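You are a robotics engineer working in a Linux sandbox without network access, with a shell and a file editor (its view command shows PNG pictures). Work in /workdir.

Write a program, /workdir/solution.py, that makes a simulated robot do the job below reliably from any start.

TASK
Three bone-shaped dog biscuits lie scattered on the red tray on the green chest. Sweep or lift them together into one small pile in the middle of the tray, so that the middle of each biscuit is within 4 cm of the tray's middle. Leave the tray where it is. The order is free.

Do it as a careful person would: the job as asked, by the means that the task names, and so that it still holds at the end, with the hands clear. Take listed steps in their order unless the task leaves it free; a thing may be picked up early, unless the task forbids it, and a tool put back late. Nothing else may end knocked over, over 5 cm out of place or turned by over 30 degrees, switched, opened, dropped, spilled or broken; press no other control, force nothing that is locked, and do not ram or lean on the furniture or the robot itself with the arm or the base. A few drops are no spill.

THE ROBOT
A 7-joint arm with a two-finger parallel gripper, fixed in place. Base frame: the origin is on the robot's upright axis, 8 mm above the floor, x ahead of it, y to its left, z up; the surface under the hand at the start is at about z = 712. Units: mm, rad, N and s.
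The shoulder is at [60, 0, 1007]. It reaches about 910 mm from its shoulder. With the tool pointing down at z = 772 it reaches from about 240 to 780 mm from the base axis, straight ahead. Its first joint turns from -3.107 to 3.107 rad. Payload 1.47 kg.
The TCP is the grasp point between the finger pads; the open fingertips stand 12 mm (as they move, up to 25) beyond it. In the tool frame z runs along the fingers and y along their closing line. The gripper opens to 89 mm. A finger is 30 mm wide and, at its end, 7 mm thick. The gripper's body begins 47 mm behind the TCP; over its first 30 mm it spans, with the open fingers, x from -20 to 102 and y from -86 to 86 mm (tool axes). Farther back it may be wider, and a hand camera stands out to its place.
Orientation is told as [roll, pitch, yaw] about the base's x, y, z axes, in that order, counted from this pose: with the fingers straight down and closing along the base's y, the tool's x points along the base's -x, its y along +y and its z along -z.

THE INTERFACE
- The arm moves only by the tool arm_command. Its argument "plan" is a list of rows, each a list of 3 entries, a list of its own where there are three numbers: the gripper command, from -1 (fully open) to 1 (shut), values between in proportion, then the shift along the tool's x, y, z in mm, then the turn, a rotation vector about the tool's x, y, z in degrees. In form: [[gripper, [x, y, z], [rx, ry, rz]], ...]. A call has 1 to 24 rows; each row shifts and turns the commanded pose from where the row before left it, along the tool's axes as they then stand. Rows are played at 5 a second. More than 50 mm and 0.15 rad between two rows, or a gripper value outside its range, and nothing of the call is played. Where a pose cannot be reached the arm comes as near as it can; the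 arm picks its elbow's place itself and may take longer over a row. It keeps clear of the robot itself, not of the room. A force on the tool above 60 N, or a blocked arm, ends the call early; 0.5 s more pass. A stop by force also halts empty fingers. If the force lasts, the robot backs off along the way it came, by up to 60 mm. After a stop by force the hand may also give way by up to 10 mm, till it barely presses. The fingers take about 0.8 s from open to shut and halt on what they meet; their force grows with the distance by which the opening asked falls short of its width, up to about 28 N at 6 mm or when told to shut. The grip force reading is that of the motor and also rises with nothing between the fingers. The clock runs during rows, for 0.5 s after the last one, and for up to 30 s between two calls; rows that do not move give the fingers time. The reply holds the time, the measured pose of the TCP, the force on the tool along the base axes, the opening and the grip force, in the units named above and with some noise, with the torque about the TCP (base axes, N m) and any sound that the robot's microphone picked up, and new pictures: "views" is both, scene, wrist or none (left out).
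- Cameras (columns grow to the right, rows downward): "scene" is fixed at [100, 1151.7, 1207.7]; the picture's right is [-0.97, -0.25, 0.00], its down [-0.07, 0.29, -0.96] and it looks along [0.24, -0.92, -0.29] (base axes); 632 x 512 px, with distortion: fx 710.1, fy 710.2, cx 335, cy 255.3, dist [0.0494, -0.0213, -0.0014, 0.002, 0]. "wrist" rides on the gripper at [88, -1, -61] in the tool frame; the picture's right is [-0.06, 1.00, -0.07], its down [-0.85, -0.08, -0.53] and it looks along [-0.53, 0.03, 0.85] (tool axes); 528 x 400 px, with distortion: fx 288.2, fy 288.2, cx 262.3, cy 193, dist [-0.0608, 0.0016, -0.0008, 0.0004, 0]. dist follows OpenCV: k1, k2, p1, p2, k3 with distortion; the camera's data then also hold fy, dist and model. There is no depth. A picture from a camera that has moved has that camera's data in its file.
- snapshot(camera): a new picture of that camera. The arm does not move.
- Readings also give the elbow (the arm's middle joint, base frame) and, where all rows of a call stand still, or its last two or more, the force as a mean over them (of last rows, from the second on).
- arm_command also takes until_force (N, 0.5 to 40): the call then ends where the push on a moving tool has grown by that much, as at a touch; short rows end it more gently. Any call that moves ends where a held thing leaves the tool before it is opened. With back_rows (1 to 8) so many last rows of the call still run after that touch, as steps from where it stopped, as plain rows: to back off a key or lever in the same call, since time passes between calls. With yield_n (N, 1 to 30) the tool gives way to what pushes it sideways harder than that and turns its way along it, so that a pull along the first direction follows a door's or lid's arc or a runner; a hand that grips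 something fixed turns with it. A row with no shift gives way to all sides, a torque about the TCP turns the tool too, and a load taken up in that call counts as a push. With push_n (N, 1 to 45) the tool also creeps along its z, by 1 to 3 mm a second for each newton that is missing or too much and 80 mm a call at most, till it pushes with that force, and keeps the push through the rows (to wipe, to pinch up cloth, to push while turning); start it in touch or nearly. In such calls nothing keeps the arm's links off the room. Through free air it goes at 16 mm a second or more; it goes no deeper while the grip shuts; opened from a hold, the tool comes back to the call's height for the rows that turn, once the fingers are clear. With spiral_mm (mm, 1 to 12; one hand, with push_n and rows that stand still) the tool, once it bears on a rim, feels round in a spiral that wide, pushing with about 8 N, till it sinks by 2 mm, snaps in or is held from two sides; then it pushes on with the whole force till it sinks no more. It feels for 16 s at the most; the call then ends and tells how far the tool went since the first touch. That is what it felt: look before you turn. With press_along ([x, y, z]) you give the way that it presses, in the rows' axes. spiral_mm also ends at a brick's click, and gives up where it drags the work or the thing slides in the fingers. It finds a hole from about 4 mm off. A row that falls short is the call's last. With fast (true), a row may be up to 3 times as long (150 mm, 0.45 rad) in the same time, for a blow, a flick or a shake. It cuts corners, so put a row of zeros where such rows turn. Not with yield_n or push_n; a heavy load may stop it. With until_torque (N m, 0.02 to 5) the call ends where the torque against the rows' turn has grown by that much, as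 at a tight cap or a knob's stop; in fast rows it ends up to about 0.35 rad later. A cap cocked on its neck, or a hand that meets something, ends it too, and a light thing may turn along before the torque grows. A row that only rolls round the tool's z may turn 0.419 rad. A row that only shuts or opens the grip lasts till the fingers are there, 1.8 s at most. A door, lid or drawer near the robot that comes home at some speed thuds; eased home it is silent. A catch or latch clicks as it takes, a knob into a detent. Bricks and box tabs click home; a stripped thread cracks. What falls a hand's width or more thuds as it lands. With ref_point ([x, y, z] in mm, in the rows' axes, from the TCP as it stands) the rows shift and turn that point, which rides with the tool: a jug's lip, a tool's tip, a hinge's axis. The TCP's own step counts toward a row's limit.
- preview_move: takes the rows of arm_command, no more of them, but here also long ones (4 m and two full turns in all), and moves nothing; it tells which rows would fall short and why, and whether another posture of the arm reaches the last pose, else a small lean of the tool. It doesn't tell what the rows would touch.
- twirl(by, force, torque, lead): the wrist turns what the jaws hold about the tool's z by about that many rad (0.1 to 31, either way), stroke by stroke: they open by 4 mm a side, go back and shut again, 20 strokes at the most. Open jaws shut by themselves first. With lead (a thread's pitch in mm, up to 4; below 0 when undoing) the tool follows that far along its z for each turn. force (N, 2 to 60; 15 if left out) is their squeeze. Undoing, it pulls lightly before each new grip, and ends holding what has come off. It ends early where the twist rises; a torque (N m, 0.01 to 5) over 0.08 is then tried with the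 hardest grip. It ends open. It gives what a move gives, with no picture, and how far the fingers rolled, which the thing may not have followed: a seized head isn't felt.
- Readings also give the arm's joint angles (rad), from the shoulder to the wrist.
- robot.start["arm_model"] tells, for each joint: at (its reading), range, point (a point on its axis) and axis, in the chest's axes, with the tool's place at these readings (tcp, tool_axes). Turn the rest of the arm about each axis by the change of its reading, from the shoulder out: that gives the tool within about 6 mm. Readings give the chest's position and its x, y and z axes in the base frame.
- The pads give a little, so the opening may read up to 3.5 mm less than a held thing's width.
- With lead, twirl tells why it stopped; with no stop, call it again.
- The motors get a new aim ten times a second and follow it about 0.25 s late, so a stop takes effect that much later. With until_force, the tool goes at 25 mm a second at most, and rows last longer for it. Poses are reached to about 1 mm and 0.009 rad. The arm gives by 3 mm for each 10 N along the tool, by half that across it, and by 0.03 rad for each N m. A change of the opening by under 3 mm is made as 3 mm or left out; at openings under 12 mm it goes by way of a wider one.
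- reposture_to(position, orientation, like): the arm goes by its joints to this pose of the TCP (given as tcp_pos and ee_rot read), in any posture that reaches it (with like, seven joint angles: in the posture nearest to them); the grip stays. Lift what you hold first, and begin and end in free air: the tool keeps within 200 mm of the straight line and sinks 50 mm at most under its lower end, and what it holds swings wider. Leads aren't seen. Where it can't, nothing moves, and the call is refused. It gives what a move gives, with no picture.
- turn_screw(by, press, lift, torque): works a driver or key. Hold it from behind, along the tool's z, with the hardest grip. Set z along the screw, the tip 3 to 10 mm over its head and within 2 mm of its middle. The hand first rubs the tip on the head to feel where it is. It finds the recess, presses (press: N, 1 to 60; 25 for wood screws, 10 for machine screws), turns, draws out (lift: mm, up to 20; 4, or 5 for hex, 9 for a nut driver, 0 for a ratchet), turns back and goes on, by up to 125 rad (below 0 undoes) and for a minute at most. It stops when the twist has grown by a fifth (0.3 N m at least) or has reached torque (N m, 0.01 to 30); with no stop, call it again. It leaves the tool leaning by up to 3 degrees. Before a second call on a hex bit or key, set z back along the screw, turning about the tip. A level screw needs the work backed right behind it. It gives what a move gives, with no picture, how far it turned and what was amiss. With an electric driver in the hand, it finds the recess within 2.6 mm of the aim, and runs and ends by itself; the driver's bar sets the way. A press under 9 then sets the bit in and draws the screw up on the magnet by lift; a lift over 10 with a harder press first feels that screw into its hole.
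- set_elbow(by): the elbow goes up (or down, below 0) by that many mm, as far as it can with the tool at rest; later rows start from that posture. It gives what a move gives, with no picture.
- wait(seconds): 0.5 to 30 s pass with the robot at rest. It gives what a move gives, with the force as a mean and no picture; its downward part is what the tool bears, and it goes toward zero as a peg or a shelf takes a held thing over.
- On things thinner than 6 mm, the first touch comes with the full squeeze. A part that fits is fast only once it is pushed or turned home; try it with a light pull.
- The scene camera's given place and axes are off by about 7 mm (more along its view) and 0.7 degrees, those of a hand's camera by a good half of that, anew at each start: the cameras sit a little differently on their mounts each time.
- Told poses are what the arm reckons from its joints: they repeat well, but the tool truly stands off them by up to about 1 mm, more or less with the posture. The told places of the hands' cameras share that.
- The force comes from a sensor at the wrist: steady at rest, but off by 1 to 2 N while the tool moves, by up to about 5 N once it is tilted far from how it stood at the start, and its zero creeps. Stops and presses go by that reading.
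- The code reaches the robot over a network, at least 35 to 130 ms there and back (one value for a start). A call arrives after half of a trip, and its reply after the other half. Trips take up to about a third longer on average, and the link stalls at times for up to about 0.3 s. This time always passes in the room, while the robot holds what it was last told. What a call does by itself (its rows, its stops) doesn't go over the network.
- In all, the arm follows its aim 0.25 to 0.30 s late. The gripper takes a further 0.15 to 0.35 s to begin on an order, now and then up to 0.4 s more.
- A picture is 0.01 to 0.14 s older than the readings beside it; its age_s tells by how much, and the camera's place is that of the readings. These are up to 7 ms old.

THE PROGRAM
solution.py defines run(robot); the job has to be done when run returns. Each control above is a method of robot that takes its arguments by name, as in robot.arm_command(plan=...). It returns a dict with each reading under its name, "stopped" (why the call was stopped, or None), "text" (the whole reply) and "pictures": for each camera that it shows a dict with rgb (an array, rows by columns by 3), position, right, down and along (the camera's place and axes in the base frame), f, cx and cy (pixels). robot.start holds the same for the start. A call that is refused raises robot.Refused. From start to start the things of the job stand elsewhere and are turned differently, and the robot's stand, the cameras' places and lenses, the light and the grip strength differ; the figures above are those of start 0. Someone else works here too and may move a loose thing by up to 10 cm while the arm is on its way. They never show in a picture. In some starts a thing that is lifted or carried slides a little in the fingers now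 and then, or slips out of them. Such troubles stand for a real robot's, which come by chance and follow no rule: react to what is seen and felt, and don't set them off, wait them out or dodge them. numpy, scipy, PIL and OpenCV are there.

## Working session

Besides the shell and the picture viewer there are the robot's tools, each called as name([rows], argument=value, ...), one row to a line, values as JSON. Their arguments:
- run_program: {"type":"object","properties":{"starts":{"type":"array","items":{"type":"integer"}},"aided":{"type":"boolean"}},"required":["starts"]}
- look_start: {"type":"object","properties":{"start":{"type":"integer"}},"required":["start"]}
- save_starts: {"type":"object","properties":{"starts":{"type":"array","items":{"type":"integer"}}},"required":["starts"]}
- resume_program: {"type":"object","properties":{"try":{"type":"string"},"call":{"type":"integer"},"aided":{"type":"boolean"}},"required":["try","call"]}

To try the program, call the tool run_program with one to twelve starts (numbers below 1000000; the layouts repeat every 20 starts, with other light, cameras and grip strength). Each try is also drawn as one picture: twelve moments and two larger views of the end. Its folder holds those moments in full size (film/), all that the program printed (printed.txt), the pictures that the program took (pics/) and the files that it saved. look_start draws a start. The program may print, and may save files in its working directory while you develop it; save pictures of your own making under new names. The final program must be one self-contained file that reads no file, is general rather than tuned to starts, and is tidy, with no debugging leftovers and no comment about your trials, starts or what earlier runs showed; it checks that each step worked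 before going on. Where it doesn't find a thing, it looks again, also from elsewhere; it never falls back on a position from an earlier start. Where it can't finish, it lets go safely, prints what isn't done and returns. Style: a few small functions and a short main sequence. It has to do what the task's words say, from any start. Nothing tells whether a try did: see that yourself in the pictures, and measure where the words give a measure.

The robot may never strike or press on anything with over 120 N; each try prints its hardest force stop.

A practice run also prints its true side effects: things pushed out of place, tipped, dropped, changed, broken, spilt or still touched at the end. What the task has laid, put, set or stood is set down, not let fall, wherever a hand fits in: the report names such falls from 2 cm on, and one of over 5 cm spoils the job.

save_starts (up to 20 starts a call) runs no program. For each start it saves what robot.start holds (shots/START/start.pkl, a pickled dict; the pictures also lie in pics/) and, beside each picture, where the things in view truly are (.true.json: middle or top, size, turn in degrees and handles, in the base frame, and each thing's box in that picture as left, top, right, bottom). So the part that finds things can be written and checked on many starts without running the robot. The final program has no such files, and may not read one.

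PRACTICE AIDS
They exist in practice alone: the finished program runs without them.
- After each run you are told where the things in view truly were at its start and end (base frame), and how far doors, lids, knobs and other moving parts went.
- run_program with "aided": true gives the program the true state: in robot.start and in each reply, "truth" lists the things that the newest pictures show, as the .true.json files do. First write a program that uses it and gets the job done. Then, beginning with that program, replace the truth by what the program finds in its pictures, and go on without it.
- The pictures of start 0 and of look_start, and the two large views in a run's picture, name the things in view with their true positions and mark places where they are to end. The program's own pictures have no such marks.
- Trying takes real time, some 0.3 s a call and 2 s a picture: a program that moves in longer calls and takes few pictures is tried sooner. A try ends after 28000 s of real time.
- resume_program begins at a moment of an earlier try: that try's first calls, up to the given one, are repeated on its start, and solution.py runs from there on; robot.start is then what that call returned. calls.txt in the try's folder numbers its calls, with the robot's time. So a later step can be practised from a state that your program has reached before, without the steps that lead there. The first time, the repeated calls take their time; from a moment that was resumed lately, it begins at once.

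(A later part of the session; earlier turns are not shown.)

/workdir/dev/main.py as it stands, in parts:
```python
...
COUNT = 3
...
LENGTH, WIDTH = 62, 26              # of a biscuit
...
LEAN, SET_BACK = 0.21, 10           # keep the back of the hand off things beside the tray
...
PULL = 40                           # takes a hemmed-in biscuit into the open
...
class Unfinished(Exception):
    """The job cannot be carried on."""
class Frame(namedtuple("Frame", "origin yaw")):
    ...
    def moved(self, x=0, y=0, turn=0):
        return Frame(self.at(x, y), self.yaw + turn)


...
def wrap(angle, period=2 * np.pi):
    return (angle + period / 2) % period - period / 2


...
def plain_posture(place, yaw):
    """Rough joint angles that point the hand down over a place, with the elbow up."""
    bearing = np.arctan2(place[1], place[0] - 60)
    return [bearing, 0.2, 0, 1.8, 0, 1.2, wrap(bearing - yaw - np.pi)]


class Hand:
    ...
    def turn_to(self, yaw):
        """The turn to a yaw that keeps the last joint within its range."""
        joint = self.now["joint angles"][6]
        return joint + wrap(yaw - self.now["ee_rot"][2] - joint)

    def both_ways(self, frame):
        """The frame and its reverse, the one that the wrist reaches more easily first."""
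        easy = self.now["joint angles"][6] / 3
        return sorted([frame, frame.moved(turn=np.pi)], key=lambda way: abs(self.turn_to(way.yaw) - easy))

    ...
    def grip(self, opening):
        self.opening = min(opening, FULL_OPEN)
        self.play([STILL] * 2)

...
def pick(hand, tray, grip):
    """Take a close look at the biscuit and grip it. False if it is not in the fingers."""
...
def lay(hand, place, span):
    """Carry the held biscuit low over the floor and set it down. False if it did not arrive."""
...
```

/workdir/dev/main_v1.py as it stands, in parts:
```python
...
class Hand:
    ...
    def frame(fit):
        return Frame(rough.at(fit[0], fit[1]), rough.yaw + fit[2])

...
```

run_program(starts=[112,113,114,115,116,117,118,119,2004,2001,2007,2011])

```text
start 112: the program ran to its end; ended at 148 s after 73 calls; force stops 0; side effects: none; picture: runs/013_start112/film.png
truly, at the start (base frame, mm): dog biscuit middle [443.0, 253.0, 725.0], turned 84.0 degrees; red lid top [490.0, 127.0, 719.0], turned 84.0 degrees; dog biscuit middle [527.0, 3.0, 725.0], turned 84.0 degrees; dog biscuit middle [571.0, 229.0, 725.0], turned 84.0 degrees; shoe polisher brush middle [592.0, 334.0, 814.0], turned to -0.0 degrees (shut 0.0, open 360.0); shoe polisher power switch middle [585.0, 460.0, 869.0], turned to -7.0 degrees (shut -7.0, open 7.0); red box lid middle [490.0, 127.0, 739.0], turned 84.0 degrees; shoe polisher middle [605.0, 458.0, 789.0], turned -96.0 degrees; polish brush middle [396.0, 514.0, 730.0], turned 145.0 degrees; shoe polisher cord middle [749.0, 477.0, 745.0]
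truly, at the end (base frame, mm): dog biscuit middle [465.0, 132.0, 725.0], turned 85.0 degrees; red lid top [490.0, 127.0, 719.0], turned 84.0 degrees; dog biscuit middle [490.0, 124.0, 725.0], turned 85.0 degrees; dog biscuit middle [515.0, 124.0, 725.0], turned 85.0 degrees; red box lid middle [490.0, 127.0, 739.0], turned 84.0 degrees
truly, parts that move: shoe polisher brush turns from 0 (shut) to 360 (open) degrees: -0 at the start, -0 to -0 on the way, 0 at the end; shoe polisher power switch turns from -7 (shut) to 7 (open) degrees: -7 at the start, -7 to -7 on the way, -7 at the end; shoe chest top drawer slides from 0 (shut) to 320 (open) mm: 0 at the start, 0 to 0 on the way, 0 at the end
Done: the biscuits lie [27, 25, 2] mm from the tray's middle.

start 113: the program ran to its end; ended at 145 s after 73 calls; force stops 0; side effects: none; picture: runs/013_start113/film.png
truly, at the start (base frame, mm): dog biscuit middle [444.0, 182.0, 726.0], turned 99.0 degrees; red lid top [523.0, 74.0, 720.0], turned 99.0 degrees; dog biscuit middle [592.0, -36.0, 726.0], turned 99.0 degrees; dog biscuit middle [574.0, 194.0, 726.0], turned 99.0 degrees; shoe polisher brush middle [605.0, 384.0, 815.0], turned to 0.0 degrees (shut 0.0, open 360.0); shoe polisher power switch middle [590.0, 510.0, 870.0], turned to -7.0 degrees (shut -7.0, open 7.0); polish brush middle [371.0, 468.0, 731.0], turned 81.0 degrees; shoe polisher middle [610.0, 509.0, 790.0], turned -92.0 degrees; red box lid middle [523.0, 74.0, 740.0], turned 99.0 degrees; polish tin lid middle [483.0, 626.0, 731.0], turned 41.0 degrees; brown polish tin middle [483.0, 626.0, 725.0], turned 41.0 degrees
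truly, at the end (base frame, mm): dog biscuit middle [498.0, 71.0, 726.0], turned 100.0 degrees; red lid top [523.0, 74.0, 720.0], turned 99.0 degrees; dog biscuit middle [524.0, 73.0, 726.0], turned 100.0 degrees; dog biscuit middle [549.0, 78.0, 726.0], turned 100.0 degrees; red box lid middle [523.0, 74.0, 740.0], turned 99.0 degrees
truly, parts that move: shoe polisher brush turns from 0 (shut) to 360 (open) degrees: 0 at the start, 0 to 0 on the way, 0 at the end; shoe polisher power switch turns from -7 (shut) to 7 (open) degrees: -7 at the start, -7 to -7 on the way, -7 at the end; shoe chest top drawer slides from 0 (shut) to 320 (open) mm: 0 at the start, 0 to 0 on the way, 0 at the end
Done: the biscuits lie [26, 25, 3] mm from the tray's middle.

start 114: the program ran to its end; ended at 151 s after 73 calls; force stops 0; side effects: none; picture: runs/013_start114/film.png
truly, at the start (base frame, mm): dog biscuit middle [452.0, 321.0, 725.0], turned 92.0 degrees; red lid top [517.0, 204.0, 719.0], turned 92.0 degrees; dog biscuit middle [571.0, 86.0, 725.0], turned 92.0 degrees; dog biscuit middle [582.0, 316.0, 725.0], turned 92.0 degrees; red box lid middle [517.0, 204.0, 739.0], turned 92.0 degrees
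truly, at the end (base frame, mm): dog biscuit middle [493.0, 203.0, 725.0], turned 90.0 degrees; red lid top [517.0, 204.0, 719.0], turned 92.0 degrees; dog biscuit middle [519.0, 201.0, 725.0], turned 90.0 degrees; dog biscuit middle [546.0, 205.0, 725.0], turned 90.0 degrees; red box lid middle [517.0, 204.0, 739.0], turned 92.0 degrees
truly, parts that move: shoe polisher brush turns from 0 (shut) to 360 (open) degrees: -0 at the start, -0 to -0 on the way, 0 at the end; shoe polisher power switch turns from -7 (shut) to 7 (open) degrees: -7 at the start, -7 to -7 on the way, -7 at the end
Done: the biscuits lie [25, 29, 3] mm from the tray's middle.

start 115: the program ran to its end; ended at 146 s after 73 calls; force stops 0; side effects: none; picture: runs/013_start115/film.png
truly, at the start (base frame, mm): dog biscuit middle [501.0, 237.0, 727.0], turned 89.0 degrees; red lid top [559.0, 116.0, 721.0], turned 89.0 degrees; dog biscuit middle [607.0, -5.0, 727.0], turned 89.0 degrees; dog biscuit middle [631.0, 225.0, 727.0], turned 89.0 degrees; red box lid middle [559.0, 116.0, 741.0], turned 89.0 degrees; shoe polisher brush middle [598.0, 370.0, 816.0], turned to -0.0 degrees (shut 0.0, open 360.0)
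truly, at the end (base frame, mm): dog biscuit middle [535.0, 114.0, 727.0], turned 90.0 degrees; red lid top [559.0, 116.0, 721.0], turned 89.0 degrees; dog biscuit middle [562.0, 114.0, 727.0], turned 90.0 degrees; dog biscuit middle [588.0, 111.0, 727.0], turned 90.0 degrees; red box lid middle [559.0, 116.0, 741.0], turned 89.0 degrees
truly, parts that move: shoe polisher brush turns from 0 (shut) to 360 (open) degrees: -0 at the start, -0 to -0 on the way, -0 at the end; shoe polisher power switch turns from -7 (shut) to 7 (open) degrees: -7 at the start, -7 to -7 on the way, -7 at the end; shoe chest top drawer slides from 0 (shut) to 320 (open) mm: 0 at the start, 0 to 0 on the way, 0 at the end
Done: the biscuits lie [26, 28, 1] mm from the tray's middle.

start 116: the program ran to its end; ended at 145 s after 73 calls; force stops 0; side effects: none; picture: runs/013_start116/film.png
truly, at the start (base frame, mm): dog biscuit middle [499.0, 266.0, 730.0], turned 96.0 degrees; red lid top [571.0, 153.0, 724.0], turned 96.0 degrees; dog biscuit middle [634.0, 39.0, 730.0], turned 96.0 degrees; dog biscuit middle [629.0, 270.0, 730.0], turned 96.0 degrees; shoe polisher brush middle [591.0, 412.0, 819.0], turned to -0.0 degrees (shut 0.0, open 360.0); shoe polisher power switch middle [558.0, 534.0, 875.0], turned to -7.0 degrees (shut -7.0, open 7.0); polish brush middle [444.0, 498.0, 735.0], turned 88.0 degrees; shoe polisher middle [577.0, 536.0, 794.0], turned -84.0 degrees; red box lid middle [571.0, 153.0, 744.0], turned 96.0 degrees; polish tin lid middle [380.0, 673.0, 735.0], turned 48.0 degrees; brown polish tin middle [380.0, 673.0, 729.0], turned 48.0 degrees
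truly, at the end (base frame, mm): dog biscuit middle [547.0, 149.0, 730.0], turned 95.0 degrees; red lid top [571.0, 153.0, 724.0], turned 96.0 degrees; dog biscuit middle [572.0, 153.0, 730.0], turned 95.0 degrees; dog biscuit middle [598.0, 154.0, 730.0], turned 95.0 degrees; red box lid middle [571.0, 153.0, 744.0], turned 96.0 degrees
truly, parts that move: shoe polisher brush turns from 0 (shut) to 360 (open) degrees: -0 at the start, -0 to -0 on the way, 0 at the end; shoe polisher power switch turns from -7 (shut) to 7 (open) degrees: -7 at the start, -7 to -7 on the way, -7 at the end
Done: the biscuits lie [26, 26, 3] mm from the tray's middle.

start 117: the program ran to its end; ended at 147 s after 73 calls; force stops 0; side effects: none; picture: runs/013_start117/film.png
truly, at the start (base frame, mm): dog biscuit middle [479.0, 155.0, 729.0], turned 89.0 degrees; red lid top [538.0, 34.0, 723.0], turned 89.0 degrees; dog biscuit middle [586.0, -87.0, 729.0], turned 89.0 degrees; dog biscuit middle [609.0, 143.0, 729.0], turned 89.0 degrees; shoe polisher brush middle [636.0, 351.0, 818.0], turned to 0.0 degrees (shut 0.0, open 360.0); red box lid middle [538.0, 34.0, 743.0], turned 89.0 degrees; shoe polisher power switch middle [622.0, 477.0, 874.0], turned to -7.0 degrees (shut -7.0, open 7.0); shoe polisher middle [642.0, 476.0, 793.0], turned -93.0 degrees; polish brush middle [428.0, 469.0, 734.0], turned 86.0 degrees
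truly, at the end (base frame, mm): dog biscuit middle [513.0, 31.0, 729.0], turned 90.0 degrees; red lid top [538.0, 34.0, 723.0], turned 89.0 degrees; dog biscuit middle [539.0, 36.0, 729.0], turned 90.0 degrees; dog biscuit middle [565.0, 29.0, 729.0], turned 90.0 degrees; red box lid middle [538.0, 34.0, 743.0], turned 89.0 degrees
truly, parts that move: shoe polisher brush turns from 0 (shut) to 360 (open) degrees: 0 at the start, 0 to 0 on the way, 0 at the end; shoe polisher power switch turns from -7 (shut) to 7 (open) degrees: -7 at the start, -7 to -7 on the way, -7 at the end
Done: the biscuits lie [27, 28, 6] mm from the tray's middle.

start 118: the program ran to its end; ended at 147 s after 73 calls; force stops 0; side effects: none; picture: runs/013_start118/film.png
truly, at the start (base frame, mm): dog biscuit middle [470.0, 292.0, 730.0], turned 90.0 degrees; red lid top [529.0, 172.0, 724.0], turned 90.0 degrees; dog biscuit middle [579.0, 52.0, 730.0], turned 90.0 degrees; dog biscuit middle [600.0, 282.0, 730.0], turned 90.0 degrees; shoe polisher power switch middle [550.0, 552.0, 874.0], turned to -7.0 degrees (shut -7.0, open 7.0); shoe polisher brush middle [569.0, 427.0, 819.0], turned to -0.0 degrees (shut 0.0, open 360.0); polish brush middle [369.0, 614.0, 735.0], turned 94.0 degrees; shoe polisher middle [569.0, 552.0, 794.0], turned -90.0 degrees
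truly, at the end (base frame, mm): dog biscuit middle [504.0, 172.0, 730.0], turned 90.0 degrees; red lid top [530.0, 172.0, 724.0], turned 90.0 degrees; dog biscuit middle [529.0, 172.0, 730.0], turned 90.0 degrees; dog biscuit middle [555.0, 170.0, 730.0], turned 90.0 degrees; red box lid middle [530.0, 172.0, 744.0], turned 90.0 degrees
truly, parts that move: shoe polisher power switch turns from -7 (shut) to 7 (open) degrees: -7 at the start, -7 to -7 on the way, -7 at the end; shoe polisher brush turns from 0 (shut) to 360 (open) degrees: -0 at the start, -0 to -0 on the way, 0 at the end; shoe chest top drawer slides from 0 (shut) to 320 (open) mm: 0 at the start, 0 to 0 on the way, 0 at the end
Done: the biscuits lie [28, 25, 3] mm from the tray's middle.

start 119: the program ran to its end; ended at 150 s after 72 calls; force stops 0; side effects: none; picture: runs/013_start119/film.png
truly, at the start (base frame, mm): dog biscuit middle [488.0, 292.0, 739.0], turned 96.0 degrees; red lid top [560.0, 179.0, 733.0], turned 96.0 degrees; dog biscuit middle [623.0, 65.0, 739.0], turned 96.0 degrees; dog biscuit middle [618.0, 296.0, 739.0], turned 96.0 degrees; red box lid middle [560.0, 179.0, 753.0], turned 96.0 degrees
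truly, at the end (base frame, mm): dog biscuit middle [536.0, 173.0, 739.0], turned 95.0 degrees; red lid top [560.0, 179.0, 733.0], turned 96.0 degrees; dog biscuit middle [563.0, 180.0, 739.0], turned 95.0 degrees; dog biscuit middle [590.0, 180.0, 739.0], turned 95.0 degrees; red box lid middle [560.0, 179.0, 753.0], turned 96.0 degrees
truly, parts that move: shoe polisher brush turns from 0 (shut) to 360 (open) degrees: -0 at the start, -0 to -0 on the way, 0 at the end; shoe polisher power switch turns from -7 (shut) to 7 (open) degrees: -7 at the start, -7 to -7 on the way, -7 at the end; shoe chest top drawer slides from 0 (shut) to 320 (open) mm: 0 at the start, 0 to 0 on the way, 0 at the end
Done: the biscuits lie [27, 29, 2] mm from the tray's middle.

start 2004: the program ran to its end; ended at 145 s after 72 calls; force stops 0; side effects: none; picture: runs/013_start2004/film.png
truly, at the start (base frame, mm): dog biscuit middle [488.0, 260.0, 734.0], turned 91.0 degrees; red lid top [550.0, 141.0, 728.0], turned 91.0 degrees; dog biscuit middle [601.0, 21.0, 734.0], turned 91.0 degrees; dog biscuit middle [618.0, 251.0, 734.0], turned 91.0 degrees; shoe polisher brush middle [627.0, 357.0, 823.0], turned to -0.0 degrees (shut 0.0, open 360.0); shoe polisher power switch middle [606.0, 481.0, 878.0], turned to -7.0 degrees (shut -7.0, open 7.0); red box lid middle [550.0, 141.0, 748.0], turned 91.0 degrees; shoe polisher middle [626.0, 482.0, 798.0], turned -89.0 degrees; polish brush middle [421.0, 613.0, 739.0], turned 124.0 degrees
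truly, at the end (base frame, mm): dog biscuit middle [524.0, 137.0, 734.0], turned 90.0 degrees; red lid top [550.0, 141.0, 728.0], turned 91.0 degrees; dog biscuit middle [549.0, 140.0, 734.0], turned 90.0 degrees; dog biscuit middle [574.0, 139.0, 734.0], turned 90.0 degrees; red box lid middle [550.0, 141.0, 748.0], turned 91.0 degrees; shoe polisher brush middle [627.0, 357.0, 823.0], turned to 0.0 degrees (shut 0.0, open 360.0)
truly, parts that move: shoe polisher brush turns from 0 (shut) to 360 (open) degrees: -0 at the start, -0 to -0 on the way, 0 at the end; shoe polisher power switch turns from -7 (shut) to 7 (open) degrees: -7 at the start, -7 to -7 on the way, -7 at the end
Done: the biscuits lie [28, 24, 4] mm from the tray's middle.

start 2001: the program ran to its end; ended at 153 s after 73 calls; force stops 0; side effects: none; picture: runs/013_start2001/film.png
truly, at the start (base frame, mm): dog biscuit middle [453.0, 299.0, 722.0], turned 130.0 degrees; red lid top [577.0, 246.0, 716.0], turned 130.0 degrees; dog biscuit middle [693.0, 187.0, 722.0], turned 130.0 degrees; dog biscuit middle [559.0, 375.0, 722.0], turned 130.0 degrees; shoe polisher brush middle [451.0, 473.0, 811.0], turned to -0.0 degrees (shut 0.0, open 360.0); shoe polisher power switch middle [355.0, 556.0, 866.0], turned to -7.0 degrees (shut -7.0, open 7.0); shoe polisher middle [370.0, 569.0, 786.0], turned -50.0 degrees; red box lid middle [577.0, 246.0, 736.0], turned 130.0 degrees; polish brush middle [201.0, 521.0, 727.0], turned 174.0 degrees; shoe polisher cord middle [456.0, 686.0, 741.0]; shoe polisher plug middle [477.0, 738.0, 851.0], turned -50.0 degrees
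truly, at the end (base frame, mm): dog biscuit middle [556.0, 230.0, 722.0], turned 130.0 degrees; red lid top [577.0, 246.0, 716.0], turned 130.0 degrees; dog biscuit middle [579.0, 244.0, 722.0], turned 130.0 degrees; dog biscuit middle [598.0, 262.0, 722.0], turned 130.0 degrees; red box lid middle [577.0, 246.0, 736.0], turned 130.0 degrees
truly, parts that move: shoe polisher brush turns from 0 (shut) to 360 (open) degrees: -0 at the start, -0 to -0 on the way, 0 at the end; shoe polisher power switch turns from -7 (shut) to 7 (open) degrees: -7 at the start, -7 to -7 on the way, -7 at the end
Done: the biscuits lie [27, 26, 1] mm from the tray's middle.

start 2007: the program ran to its end; ended at 149 s after 72 calls; force stops 0; side effects: none; picture: runs/013_start2007/film.png
truly, at the start (base frame, mm): dog biscuit middle [459.0, 253.0, 736.0], turned 87.0 degrees; red lid top [514.0, 131.0, 730.0], turned 87.0 degrees; dog biscuit middle [558.0, 9.0, 736.0], turned 87.0 degrees; dog biscuit middle [589.0, 238.0, 736.0], turned 87.0 degrees; red box lid middle [514.0, 131.0, 750.0], turned 87.0 degrees; shoe polisher brush middle [604.0, 350.0, 825.0], turned to -0.0 degrees (shut 0.0, open 360.0)
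truly, at the end (base frame, mm): dog biscuit middle [489.0, 130.0, 736.0], turned 90.0 degrees; red lid top [514.0, 131.0, 730.0], turned 87.0 degrees; dog biscuit middle [515.0, 131.0, 736.0], turned 90.0 degrees; dog biscuit middle [540.0, 128.0, 736.0], turned 90.0 degrees; red box lid middle [514.0, 131.0, 750.0], turned 87.0 degrees
truly, parts that move: shoe polisher brush turns from 0 (shut) to 360 (open) degrees: -0 at the start, -0 to -0 on the way, 0 at the end; shoe polisher power switch turns from -7 (shut) to 7 (open) degrees: -7 at the start, -7 to -7 on the way, -7 at the end; shoe chest top drawer slides from 0 (shut) to 320 (open) mm: 0 at the start, 0 to 0 on the way, 0 at the end
Done: the biscuits lie [27, 27, 5] mm from the tray's middle.

start 2011: the program ran to its end; ended at 148 s after 73 calls; force stops 0; side effects: none; picture: runs/013_start2011/film.png
truly, at the start (base frame, mm): dog biscuit middle [559.0, 215.0, 727.0], turned 89.0 degrees; red lid top [617.0, 94.0, 721.0], turned 89.0 degrees; dog biscuit middle [665.0, -27.0, 727.0], turned 89.0 degrees; dog biscuit middle [688.0, 203.0, 727.0], turned 89.0 degrees
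truly, at the end (base frame, mm): dog biscuit middle [592.0, 91.0, 727.0], turned 90.0 degrees; red lid top [617.0, 94.0, 721.0], turned 89.0 degrees; dog biscuit middle [618.0, 96.0, 727.0], turned 90.0 degrees; dog biscuit middle [644.0, 91.0, 727.0], turned 90.0 degrees; red box lid middle [617.0, 94.0, 741.0], turned 89.0 degrees
truly, parts that move: shoe polisher brush turns from 0 (shut) to 360 (open) degrees: -0 at the start, -0 to -0 on the way, 0 at the end; shoe polisher power switch turns from -7 (shut) to 7 (open) degrees: -7 at the start, -7 to -7 on the way, -7 at the end; shoe chest top drawer slides from 0 (shut) to 320 (open) mm: 0 at the start, 0 to 0 on the way, 0 at the end
Done: the biscuits lie [28, 28, 6] mm from the tray's middle.
```

```bash
cd /workdir && cat -n dev/main.py
```

```text
     1	"""Gather three dog biscuits into one small pile in the middle of the red tray.
     2	
     3	The hand camera surveys the tray from both ends. Each biscuit is lifted into a lane near
     4	the middle, with room for the fingers, and the shut fingers then sweep the three together.
     5	Every step is checked, and the next one chosen, by a fresh survey. Units: mm, rad and N.
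     6	"""
     7	from collections import namedtuple
     8	from contextlib import suppress
     9	
    10	import cv2
    11	import numpy as np
    12	from scipy.optimize import least_squares
    13	from scipy.spatial.transform import Rotation
    14	
    15	COUNT = 3
    16	PILE_RADIUS = 35                    # the 40 asked for, less a margin for the measurement
    17	MAX_STEPS = 18
    18	FLOOR_HEIGHT = 720                  # rough; the tray's floor is found by touch
    19	TRAY_HALF = np.array([210, 150])    # rough; the rim is fitted in the pictures
    20	CLEAR_HALF = np.array([150, 155])   # beyond this, things beside the tray may be in the way
    21	RIM_HEIGHT, RIM_WALL = 45, 5
    22	LENGTH, WIDTH = 62, 26              # of a biscuit
    23	FULL_OPEN, PUSH_OPEN = 89, 4
    24	TIP_REACH, TIP_THICK = 25, 7        # the shut fingertips: beyond the TCP, and their thickness
    25	FINGER_HALF, FINGER_THICK = 15, 14  # the fingers above their tips
    26	HAND_OUTLINE = [-125, -15, 32, -15], [0, 75, 0, -75]    # x and y, seen from above
    27	PLAY = 11                           # between an open finger and the biscuit
    28	LEAN, SET_BACK = 0.21, 10           # keep the back of the hand off things beside the tray
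    29	LIFT = 16                           # just clears a lying biscuit
    30	PULL = 40                           # takes a hemmed-in biscuit into the open
    31	TOUCH = 4
    32	UP = np.array([0.0, 0.0, 1.0])
    33	STILL = [0, 0, 0], [0, 0, 0]
    34	
    35	Grip = namedtuple("Grip", "biscuit pose span")
    36	
    37	
    38	class Unfinished(Exception):
    39	    """The job cannot be carried on."""
    40	
    41	
    42	class Frame(namedtuple("Frame", "origin yaw")):
    43	    """A level frame on the tray's floor. A hand's frame has its camera towards -x."""
    44	
    45	    @property
    46	    def axes(self):
    47	        c, s = np.cos(self.yaw), np.sin(self.yaw)
    48	        return np.array([[c, s, 0], [-s, c, 0], [0, 0, 1]])
    49	
    50	    def at(self, x, y, z=0):
    51	        return self.origin + np.stack(np.broadcast_arrays(x, y, z), -1) @ self.axes
    52	
    53	    def local(self, points):
    54	        return ((points - self.origin) @ self.axes.T)[..., :2]
    55	
    56	    def outside(self, half, points):
    57	        """How far the points lie outside a rectangle round the origin (below 0: inside)."""
    58	        return (np.abs(self.local(points)) - half).max(-1)
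    59	
    60	    def moved(self, x=0, y=0, turn=0):
    61	        return Frame(self.at(x, y), self.yaw + turn)
    62	
    63	
    64	def distance(a, b):
    65	    return np.linalg.norm(a.local(b.origin))
    66	
    67	
    68	def wrap(angle, period=2 * np.pi):
    69	    return (angle + period / 2) % period - period / 2
    70	
    71	
    72	def grid(half, step):
    73	    return np.meshgrid(*(np.arange(-h, h + step / 2, step) for h in half))
    74	
    75	
    76	# ---------------------------------------------------------------- moving
    77	
    78	def tool_axes(angles):
    79	    return Rotation.from_euler("xyz", angles).as_matrix() @ np.diag([-1, 1, -1])
    80	
    81	
    82	def plain_posture(place, yaw):
    83	    """Rough joint angles that point the hand down over a place, with the elbow up."""
    84	    bearing = np.arctan2(place[1], place[0] - 60)
    85	    return [bearing, 0.2, 0, 1.8, 0, 1.2, wrap(bearing - yaw - np.pi)]
    86	
    87	
    88	class Hand:
    89	    """Moves the fingertips to places in the base frame and keeps the newest readings."""
    90	
    91	    def __init__(self, robot):
    92	        self.robot, self.now = robot, robot.start
    93	        self.opening = FULL_OPEN
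    94	        self.camera_shift = np.zeros(3)     # correction of the camera's told place, in tool axes
    95	
    96	    @property
    97	    def axes(self):
    98	        return tool_axes(self.now["ee_rot"])
    99	
   100	    @property
   101	    def tip(self):
   102	        return self.now["tcp_pos"] + TIP_REACH * self.axes[:, 2]
   103	
   104	    def holds(self, span):
   105	        return abs(self.now["gripper_width"] - span) < 5.5
   106	
   107	    def turn_to(self, yaw):
   108	        """The turn to a yaw that keeps the last joint within its range."""
   109	        joint = self.now["joint angles"][6]
   110	        return joint + wrap(yaw - self.now["ee_rot"][2] - joint)
   111	
   112	    def both_ways(self, frame):
   113	        """The frame and its reverse, the one that the wrist reaches more easily first."""
   114	        easy = self.now["joint angles"][6] / 3
   115	        return sorted([frame, frame.moved(turn=np.pi)], key=lambda way: abs(self.turn_to(way.yaw) - easy))
   116	
   117	    def travel(self, tip, yaw):
   118	        """Go through free air to a place, upright and in the plain posture; nearer if out of reach."""
   119	        for share in (1, 0.95, 0.9, 0.85):
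   120	            position = tip * [share, share, 1] + TIP_REACH * UP
   121	            with suppress(self.robot.Refused):
   122	                self.now = self.robot.reposture_to(position=position.tolist(), orientation=[0, 0, wrap(yaw)],
   123	                                                   like=plain_posture(position, yaw))
   124	                if self.now["stopped"]:
   125	                    break
   126	                return
   127	        raise Unfinished("the hand could not be brought over the tray")
   128	
   129	    def play(self, steps, **options):
   130	        """Play (shift, turn) steps. False if they were stopped early."""
   131	        plan = [[1 - 2 * self.opening / FULL_OPEN, shift, turn] for shift, turn in steps]
   132	        for first in range(0, len(plan), 24):
   133	            self.now = self.robot.arm_command(plan=plan[first:first + 24], **options)
   134	            if self.now["stopped"]:
   135	                return False
   136	        return True
   137	
   138	    def move(self, tip, step, lean=0.0, turn=0.0, **options):
   139	        """Go straight to a place, leaning towards the camera's side. False if stopped early."""
   140	        start = np.array(self.now["ee_rot"])
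   141	        end = np.array([0, -lean, start[2] + turn])
   142	        way = tip - TIP_REACH * tool_axes(end)[:, 2] - self.now["tcp_pos"]
   143	        rows = 1 + int(max(np.linalg.norm(way) / step, np.linalg.norm(end - start) / 0.12))
   144	        path = [tool_axes(angles) for angles in np.linspace(start, end, rows + 1)]
   145	        return self.play([((way @ a / rows).tolist(),
   146	                           Rotation.from_matrix(a.T @ b).as_rotvec(degrees=True).tolist())
   147	                          for a, b in zip(path, path[1:])], **options)
   148	
   149	    def grip(self, opening):
   150	        self.opening = min(opening, FULL_OPEN)
   151	        self.play([STILL] * 2)
   152	
   153	    def withdraw(self, distance=70):
   154	        """Back out along the fingers."""
   155	        self.play([([0, 0, -distance / 3], [0, 0, 0])] * 3)
   156	
   157	    def let_go(self):
   158	        self.grip(self.now["gripper_width"] + 9)
   159	        self.withdraw()
   160	
   161	    def look(self):
   162	        self.play([STILL], views="wrist")
   163	        return dict(self.now["pictures"]["wrist"], tool_axes=self.axes)
   164	
   165	    def corrected(self, view):
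   166	        return dict(view, position=view["position"] + view["tool_axes"] @ self.camera_shift)
   167	
   168	
   169	# ---------------------------------------------------------------- seeing
   170	
   171	def sample(view, image, points):
   172	    """The image's values at a grid of points in the room; 0 where they are out of view."""
   173	    axes = np.array([view["right"], view["down"], view["along"]])
   174	    x, y, z = np.moveaxis((points - view["position"]) @ axes.T, -1, 0)
   175	    x, y = np.clip([x, y] / np.maximum(z, 1), -1.6, 1.6)
   176	    k1, k2, p1, p2, k3 = view["dist"]
   177	    r2 = x * x + y * y
   178	    radial = 1 + r2 * (k1 + r2 * (k2 + r2 * k3))
   179	    u = view["cx"] + view["f"] * (x * radial + 2 * p1 * x * y + p2 * (r2 + 2 * x * x))
   180	    v = view["cy"] + view["fy"] * (y * radial + 2 * p2 * x * y + p1 * (r2 + 2 * y * y))
   181	    return cv2.remap(np.float32(image), np.float32(u), np.float32(v), cv2.INTER_LINEAR)
   182	
   183	
   184	def channels(view):
   185	    return cv2.split(cv2.GaussianBlur(np.float32(view["rgb"]), (0, 0), 0.6))
   186	
   187	
   188	def redness(view):
   189	    """+1 where the picture is tray red, -1 elsewhere."""
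   190	    r, g, b = channels(view)
   191	    return np.where((r > 1.9 * g + 6) & (r > 1.3 * b) & (g - b < 0.36 * (r - b)), 1, -1)
   192	
   193	
   194	def spot_tray(views, floor):
   195	    """The rough frame of the tray-sized red box within reach, or None."""
   196	    points = Frame(np.array([550, 0, floor]), 0).at(*grid((500, 900), 10))
   197	    red = sum(np.minimum(*(sample(view, redness(view), points + z * UP) for z in (0, RIM_HEIGHT)))
   198	              for view in views)
   199	    patch = Frame(0, 0).at(*grid((300, 300), 10))
   200	    best, tray = 0.6, None
   201	    for yaw in np.radians(np.arange(0, 180, 5)):
   202	        gap = Frame(0, yaw).outside(TRAY_HALF, patch)
   203	        score = cv2.filter2D(red, -1, (2 * (gap < 0) - (gap < 40)) / np.sum(gap < 0))
   204	        if score.max() > best:
   205	            best, tray = score.max(), Frame(points.reshape(-1, 3)[score.argmax()], yaw)
   206	    return tray
   207	
   208	
   209	def fit_rim(view, rough):
   210	    """The tray's frame from a rectangle fitted to its rim, or None if a side is not seen."""
   211	    points = rough.at(*grid(TRAY_HALF + 50, 1))
   212	    red = np.uint8(sample(view, redness(view), points + RIM_HEIGHT * UP) > 0)
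   213	    outlines, _ = cv2.findContours(red, cv2.RETR_EXTERNAL, cv2.CHAIN_APPROX_NONE)
   214	    columns, rows = max(outlines, key=cv2.contourArea)[:, 0].T
   215	    fit = least_squares(lambda x: rough.moved(*x[:3]).outside(x[3:], points[rows, columns]),
   216	                        [0, 0, 0, *TRAY_HALF], loss="cauchy", f_scale=2)
   217	    whole = np.allclose(fit.x[3:], TRAY_HALF, rtol=0.12) and np.median(np.abs(fit.fun)) < 3
   218	    return rough.moved(*fit.x[:3]) if whole else None
   219	
   220	
   221	def bone_outline():
   222	    """Points on a biscuit's outline with their outward normals, as complex numbers."""
   223	    around = np.exp(1j * np.radians(np.arange(-30, 151, 30)))
   224	    knob, shaft = 24.2 + 6.8j + 7.3 * around, 7.2j + np.array([2.5, 7.5, 12.5])
   225	    quarter = np.array([[*knob, *shaft], [*around, 1j, 1j, 1j]])
   226	    return np.hstack([quarter, quarter.conj(), -quarter, -quarter.conj()]).T
   227	
   228	
   229	def bone_scores(view, points):
   230	    """How well the picture's edges follow a bone (0 to 1), for each 5 degrees and each point."""
   231	    r, g, b = channels(view)
   232	    tan = sample(view, (g - 0.3 * b) / (r + 10) + 0.08 * np.log(r + 10), points + 7 * UP)
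   233	    dy, dx = np.gradient(cv2.GaussianBlur(tan, (0, 0), 1.5))
   234	    size = np.hypot(np.hypot(dx, dy), 0.002)
   235	    facing = [np.maximum(-(dx * np.cos(a) + dy * np.sin(a)) / size, 0) ** 6
   236	              for a in np.radians(np.arange(0, 360, 5, dtype=np.float32))]
   237	    return np.array([np.mean([np.roll(facing[round(np.angle(normal, deg=True) / 5)],
   238	                                      (-round(point.imag), -round(point.real)), (0, 1))
   239	                              for point, normal in bone_outline() * np.exp(1j * yaw)], axis=0)
   240	                     for yaw in np.radians(np.arange(0, 180, 5))])
   241	
   242	
   243	def find_biscuits(views, tray):
   244	    """Frames of the biscuits that the views show on the tray, the surest first."""
   245	    points = tray.at(*grid(TRAY_HALF + 20, 1))
   246	    scores = np.max([bone_scores(view, points) for view in views], axis=0)
   247	    best = scores.max(0) * (tray.outside(TRAY_HALF, points) < -RIM_WALL)
   248	    found = []
   249	    while len(found) < COUNT and best.max() > 0.57:
   250	        row, column = np.unravel_index(best.argmax(), best.shape)
   251	        yaw = tray.yaw + np.radians(5 * scores[:, row, column].argmax())
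   252	        found.append(Frame(points[row, column], yaw))
   253	        best[found[-1].outside((LENGTH / 2, WIDTH / 2), points) < 7] = 0
   254	    return found
   255	
   256	
   257	def search_tray(hand):
   258	    """The tray's rough frame from the first pictures, else from a look round."""
   259	    tray = spot_tray(hand.now["pictures"].values(), FLOOR_HEIGHT)
   260	    for direction in (0.3, -0.3, 0.9):
   261	        if tray is None:
   262	            hand.travel(Frame(FLOOR_HEIGHT * UP, direction).at(400, 0, 320), direction - 0.5)
   263	            tray = spot_tray([hand.look()], FLOOR_HEIGHT)
   264	    if tray is None:
   265	        raise Unfinished("the red tray was not found")
   266	    return tray
   267	
   268	
   269	def measure_tray(hand, tray):
   270	    """The tray's frame and a view from each end; the camera's error cancels between the two."""
   271	    for height in (350, 380, 330, 400):
   272	        views, rims = [], []
   273	        for way in (0, 1):
   274	            end = hand.both_ways(tray)[way]
   275	            hand.travel(end.at(-125, 0, height), end.yaw)
   276	            views.append(hand.look())
   277	            rough = spot_tray(views[-1:], tray.origin[2])
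   278	            rims.append(rough and fit_rim(views[-1], rough))
   279	            tray = rough or tray
   280	        first, second = rims
   281	        if first and second and distance(first, second) < 60:
   282	            tray = first.moved(*first.local(second.origin) / 2, wrap(second.yaw - first.yaw, np.pi) / 2)
   283	            hand.camera_shift = (tray.origin - second.origin) @ hand.axes
   284	            return tray, [hand.corrected(view) for view in views]
   285	    raise Unfinished("the tray's middle could not be measured")
   286	
   287	
   288	def survey(hand, tray):
   289	    """The tray and the biscuits as they lie now, with closer looks if one is missing."""
   290	    hand.opening = FULL_OPEN
   291	    tray, views = measure_tray(hand, tray)
   292	    biscuits = find_biscuits(views, tray)
   293	    for end in hand.both_ways(tray):
   294	        if len(biscuits) < COUNT:
   295	            hand.travel(end.at(0, 0, 200), end.yaw)
   296	            views.append(hand.corrected(hand.look()))
   297	            biscuits = find_biscuits(views, tray)
   298	    return tray, biscuits
   299	
   300	
   301	# ---------------------------------------------------------------- choosing
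   302	
   303	def room(tray, others, points):
   304	    """The least gap between the points and the rim or the other biscuits."""
   305	    gaps = [other.outside((LENGTH / 2, WIDTH / 2), points) for other in others]
   306	    return np.min([-tray.outside(TRAY_HALF - RIM_WALL, points), *gaps])
   307	
   308	
   309	def in_lane(tray, biscuit):
   310	    """Whether the biscuit lies so that a sweep across the tray takes it to the middle."""
   311	    along, across = np.abs(tray.local(biscuit.origin))
   312	    return along < 12 and across < 85 and abs(wrap(biscuit.yaw - tray.yaw, np.pi)) < 0.25
   313	
   314	
   315	def free_lane(tray, others, side=1):
   316	    """The place nearest the middle with room for a biscuit and the fingers beside it."""
   317	    places = [tray.moved(x, sign * y) for x in (0, 80, -80) for y in range(0, 79, 6) for sign in (side, -side)]
   318	    return max(places, key=lambda place: min(room(tray, others, place.at(*grid((36, 32), 4))), 0))
   319	
   320	
   321	def choose_grip(tray, biscuit, biscuits):
   322	    """The easiest grip with room for the fingers: across the biscuit, else end to end. Or None."""
   323	    others, options = [b for b in biscuits if b is not biscuit], []
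   324	    for quarter, (span, pull) in enumerate([(WIDTH, 0), (LENGTH, PULL)] * 2):
   325	        pose = biscuit.moved(turn=quarter * np.pi / 2).moved(-SET_BACK)
   326	        jaws = grid((FINGER_HALF + pull / 2, span / 2 + PLAY + FINGER_THICK), 1)
   327	        overhang = np.maximum(tray.outside(CLEAR_HALF, pose.at(*HAND_OUTLINE)), 0).sum()
   328	        strain = 20 * max(abs(plain_posture(*pose)[6]) - 2.5, 0)
   329	        if room(tray, others, pose.moved(-pull / 2).at(*jaws)) > 2:
   330	            options.append((overhang + strain + pull, quarter, Grip(biscuit, pose, span)))
   331	    return min(options)[-1] if options else None
   332	
   333	
   334	# ---------------------------------------------------------------- acting
   335	
   336	def feel_floor(hand, tray, biscuits):
   337	    """The tray's frame at the height where the fingers touch a bare spot of its floor."""
   338	    spot = free_lane(tray, biscuits)
   339	    hand.opening = 18
   340	    hand.move(spot.at(0, 0, 55), 40)
   341	    hand.move(spot.at(0, 0, -30), 2, until_force=TOUCH)
   342	    floor = hand.tip[2]
   343	    if not -27 < floor - spot.origin[2] < 45:
   344	        raise Unfinished("the tray's floor was not felt")
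   345	    hand.withdraw()
   346	    return Frame(np.append(tray.origin[:2], floor), tray.yaw)
   347	
   348	
   349	def grip_height(span):
   350	    """Where the leaning tips just clear the floor; they reach less far the wider they stand."""
   351	    return 1.5 + FINGER_HALF * np.sin(LEAN) - (span / 44) ** 3
   352	
   353	
   354	def pick(hand, tray, grip):
   355	    """Take a close look at the biscuit and grip it. False if it is not in the fingers."""
   356	    biscuit, pose, span = grip
   357	    hand.travel(tray.at(0, 0, 200), pose.yaw)
   358	    hand.opening = span + 2 * PLAY
   359	    x, y = np.clip(tray.local(pose.at(-17, 0)), 80 - TRAY_HALF, TRAY_HALF - 80)
   360	    if not hand.move(tray.at(x, y, 80), 25, LEAN):
   361	        return False
   362	    seen = [b for b in find_biscuits([hand.corrected(hand.look())], tray)
   363	            if biscuit.outside((20, 9), b.origin) < 0 and abs(wrap(b.yaw - biscuit.yaw, np.pi)) < 0.3]
   364	    if not seen:
   365	        return False
   366	    pose = Frame(pose.origin + (seen[0].origin - biscuit.origin) / 2, pose.yaw)
   367	    if not hand.move(pose.at(-5, 0, 30), 8, LEAN, until_force=TOUCH):
   368	        return False
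   369	    if not hand.move(pose.at(0, 0, grip_height(span)), 4, LEAN, until_force=TOUCH):
   370	        hand.withdraw(4)
   371	    hand.grip(span - 8)
   372	    return hand.holds(span)
   373	
   374	
   375	def lay(hand, place, span):
   376	    """Carry the held biscuit low over the floor and set it down. False if it did not arrive."""
   377	    down = place.at(0, 0, grip_height(span))
   378	    arrived = (hand.move(hand.tip + LIFT * UP, 8, LEAN)
   379	               and hand.move(np.append(down[:2], hand.tip[2]), 15, LEAN, hand.turn_to(place.yaw)))
   380	    if hand.holds(span):
   381	        hand.move(down if arrived else np.append(hand.tip[:2], down[2]), 2, LEAN, until_force=TOUCH)
   382	    return arrived and hand.holds(span)
   383	
   384	
   385	def bring_in(hand, tray, biscuits):
   386	    """Lift a hemmed-in biscuit into the open, else a stray one into a lane. False if that failed."""
   387	    inmost_first = sorted(biscuits, key=lambda b: np.linalg.norm(tray.local(b.origin) / TRAY_HALF))
   388	    grips = [choose_grip(tray, b, biscuits) for b in inmost_first if not in_lane(tray, b)]
   389	    if not any(grips):
   390	        raise Unfinished("a biscuit lies where the fingers have no room")
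   391	    grip = max(filter(None, grips), key=lambda g: g.span)
   392	    side = np.copysign(1, tray.local(grip.biscuit.origin)[1])
   393	    lane = free_lane(tray, [b for b in biscuits if b is not grip.biscuit], side)
   394	    done = pick(hand, tray, grip)
   395	    if done:
   396	        place = hand.both_ways(lane)[0].moved(-SET_BACK) if grip.span == WIDTH else grip.pose.moved(-PULL)
   397	        done = lay(hand, place, grip.span)
   398	    hand.let_go()
   399	    return done
   400	
   401	
   402	def sweep(hand, tray, biscuits):
   403	    """Push the biscuits together from both sides with the backs of the shut fingertips."""
   404	    hand.opening = PUSH_OPEN
   405	    row = hand.both_ways(tray)[0]
   406	    back = (WIDTH + PUSH_OPEN) / 2 + TIP_THICK
   407	    for side, stop in (1, WIDTH - 4), (-1, WIDTH):
   408	        begin = max(WIDTH, *(side * row.local(b.origin)[1] for b in biscuits)) + back + 15
   409	        if (hand.move(row.at(0, side * min(begin, 85), 60), 40)
   410	                and hand.move(row.at(0, side * begin, 22), 8, until_force=TOUCH)
   411	                and hand.move(row.at(0, side * begin, 5), 4, until_force=TOUCH)):
   412	            hand.move(row.at(0, side * (stop + back), 5), 5, until_force=TOUCH)
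   413	            hand.move(hand.tip + side * 5 * row.axes[1], 8)
   414	        hand.withdraw(55)
   415	
   416	
   417	def gather(hand):
   418	    """Survey and act in turn until the pile is seen. After a failed step, feel the floor anew."""
   419	    tray, went_well = search_tray(hand), False
   420	    for _ in range(MAX_STEPS):
   421	        tray, biscuits = survey(hand, tray)
   422	        distances = [round(distance(tray, b)) for b in biscuits]
   423	        if len(biscuits) == COUNT and max(distances) <= PILE_RADIUS:
   424	            return distances
   425	        if not went_well:
   426	            tray, went_well = feel_floor(hand, tray, biscuits), True
   427	        elif not all(in_lane(tray, b) for b in biscuits):
   428	            went_well = bring_in(hand, tray, biscuits)
   429	        elif len(biscuits) == COUNT:
   430	            sweep(hand, tray, biscuits)
   431	    raise Unfinished(f"{len(biscuits)} of {COUNT} biscuits were last seen, {distances} mm from the middle")
   432	
   433	
   434	def run(robot):
   435	    hand = Hand(robot)
   436	    try:
   437	        print(f"Done: the biscuits lie {gather(hand)} mm from the tray's middle.")
   438	    except (Unfinished, robot.Refused) as reason:
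   439	        print(f"Not done, no finished pile was seen: {reason}.")
   440	        hand.let_go()
```

```bash
cd /workdir && cp dev/main.py dev/main_before_tidy.py && python - <<'EOF'
s = open('dev/main.py').read()
def rep(a, b):
    global s
    assert s.count(a) == 1, a
    s = s.replace(a, b)
rep('''        easy = self.now["joint angles"][6] / 3
        return sorted([frame, frame.moved(turn=np.pi)], key=lambda way: abs(self.turn_to(way.yaw) - easy))
''', '''        ways, easy = [frame, frame.moved(turn=np.pi)], self.now["joint angles"][6] / 3
        return sorted(ways, key=lambda way: abs(self.turn_to(way.yaw) - easy))
''')
rep('''                self.now = self.robot.reposture_to(position=position.tolist(), orientation=[0, 0, wrap(yaw)],
                                                   like=plain_posture(position, yaw))
''', '''                self.now = self.robot.reposture_to(position=position.tolist(),
                                                   orientation=[0, 0, wrap(yaw)],
                                                   like=plain_posture(position, yaw))
''')
rep('''    places = [tray.moved(x, sign * y) for x in (0, 80, -80) for y in range(0, 79, 6) for sign in (side, -side)]
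''', '''    places = [tray.moved(x, sign * y)
              for x in (0, 80, -80) for y in range(0, 79, 6) for sign in (side, -side)]
''')
rep('''    done = pick(hand, tray, grip)
    if done:
        place = hand.both_ways(lane)[0].moved(-SET_BACK) if grip.span == WIDTH else grip.pose.moved(-PULL)
        done = lay(hand, place, grip.span)
''', '''    done = pick(hand, tray, grip)
    if done and grip.span == WIDTH:
        done = lay(hand, hand.both_ways(lane)[0].moved(-SET_BACK), WIDTH)
    elif done:
        done = lay(hand, grip.pose.moved(-PULL), LENGTH)
''')
rep('''    raise Unfinished(f"{len(biscuits)} of {COUNT} biscuits were last seen, {distances} mm from the middle")
''', '''    raise Unfinished(f"{len(biscuits)} of {COUNT} biscuits were seen, {distances} mm from the middle")
''')
open('dev/main.py', 'w').write(s)
EOF
cp dev/main.py solution.py && python -c "import solution" && awk '{ if (length($0) > 104) print FILENAME": "FNR": "length($0) }' solution.py; wc -l solution.py; diff dev/main_before_tidy.py solution.py; grep -n "open(\|print(\|truth\|imwrite\|pickle" solution.py
```

```text
443 solution.py
114,115c114,115
<         easy = self.now["joint angles"][6] / 3
<         return sorted([frame, frame.moved(turn=np.pi)], key=lambda way: abs(self.turn_to(way.yaw) - easy))
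---
>         ways, easy = [frame, frame.moved(turn=np.pi)], self.now["joint angles"][6] / 3
>         return sorted(ways, key=lambda way: abs(self.turn_to(way.yaw) - easy))
122c122,123
<                 self.now = self.robot.reposture_to(position=position.tolist(), orientation=[0, 0, wrap(yaw)],
---
>                 self.now = self.robot.reposture_to(position=position.tolist(),
>                                                    orientation=[0, 0, wrap(yaw)],
317c318,319
<     places = [tray.moved(x, sign * y) for x in (0, 80, -80) for y in range(0, 79, 6) for sign in (side, -side)]
---
>     places = [tray.moved(x, sign * y)
>               for x in (0, 80, -80) for y in range(0, 79, 6) for sign in (side, -side)]
395,397c397,400
<     if done:
<         place = hand.both_ways(lane)[0].moved(-SET_BACK) if grip.span == WIDTH else grip.pose.moved(-PULL)
<         done = lay(hand, place, grip.span)
---
>     if done and grip.span == WIDTH:
>         done = lay(hand, hand.both_ways(lane)[0].moved(-SET_BACK), WIDTH)
>     elif done:
>         done = lay(hand, grip.pose.moved(-PULL), LENGTH)
431c434
<     raise Unfinished(f"{len(biscuits)} of {COUNT} biscuits were last seen, {distances} mm from the middle")
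---
>     raise Unfinished(f"{len(biscuits)} of {COUNT} biscuits were seen, {distances} mm from the middle")
440:        print(f"Done: the biscuits lie {gather(hand)} mm from the tray's middle.")
442:        print(f"Not done, no finished pile was seen: {reason}.")
```

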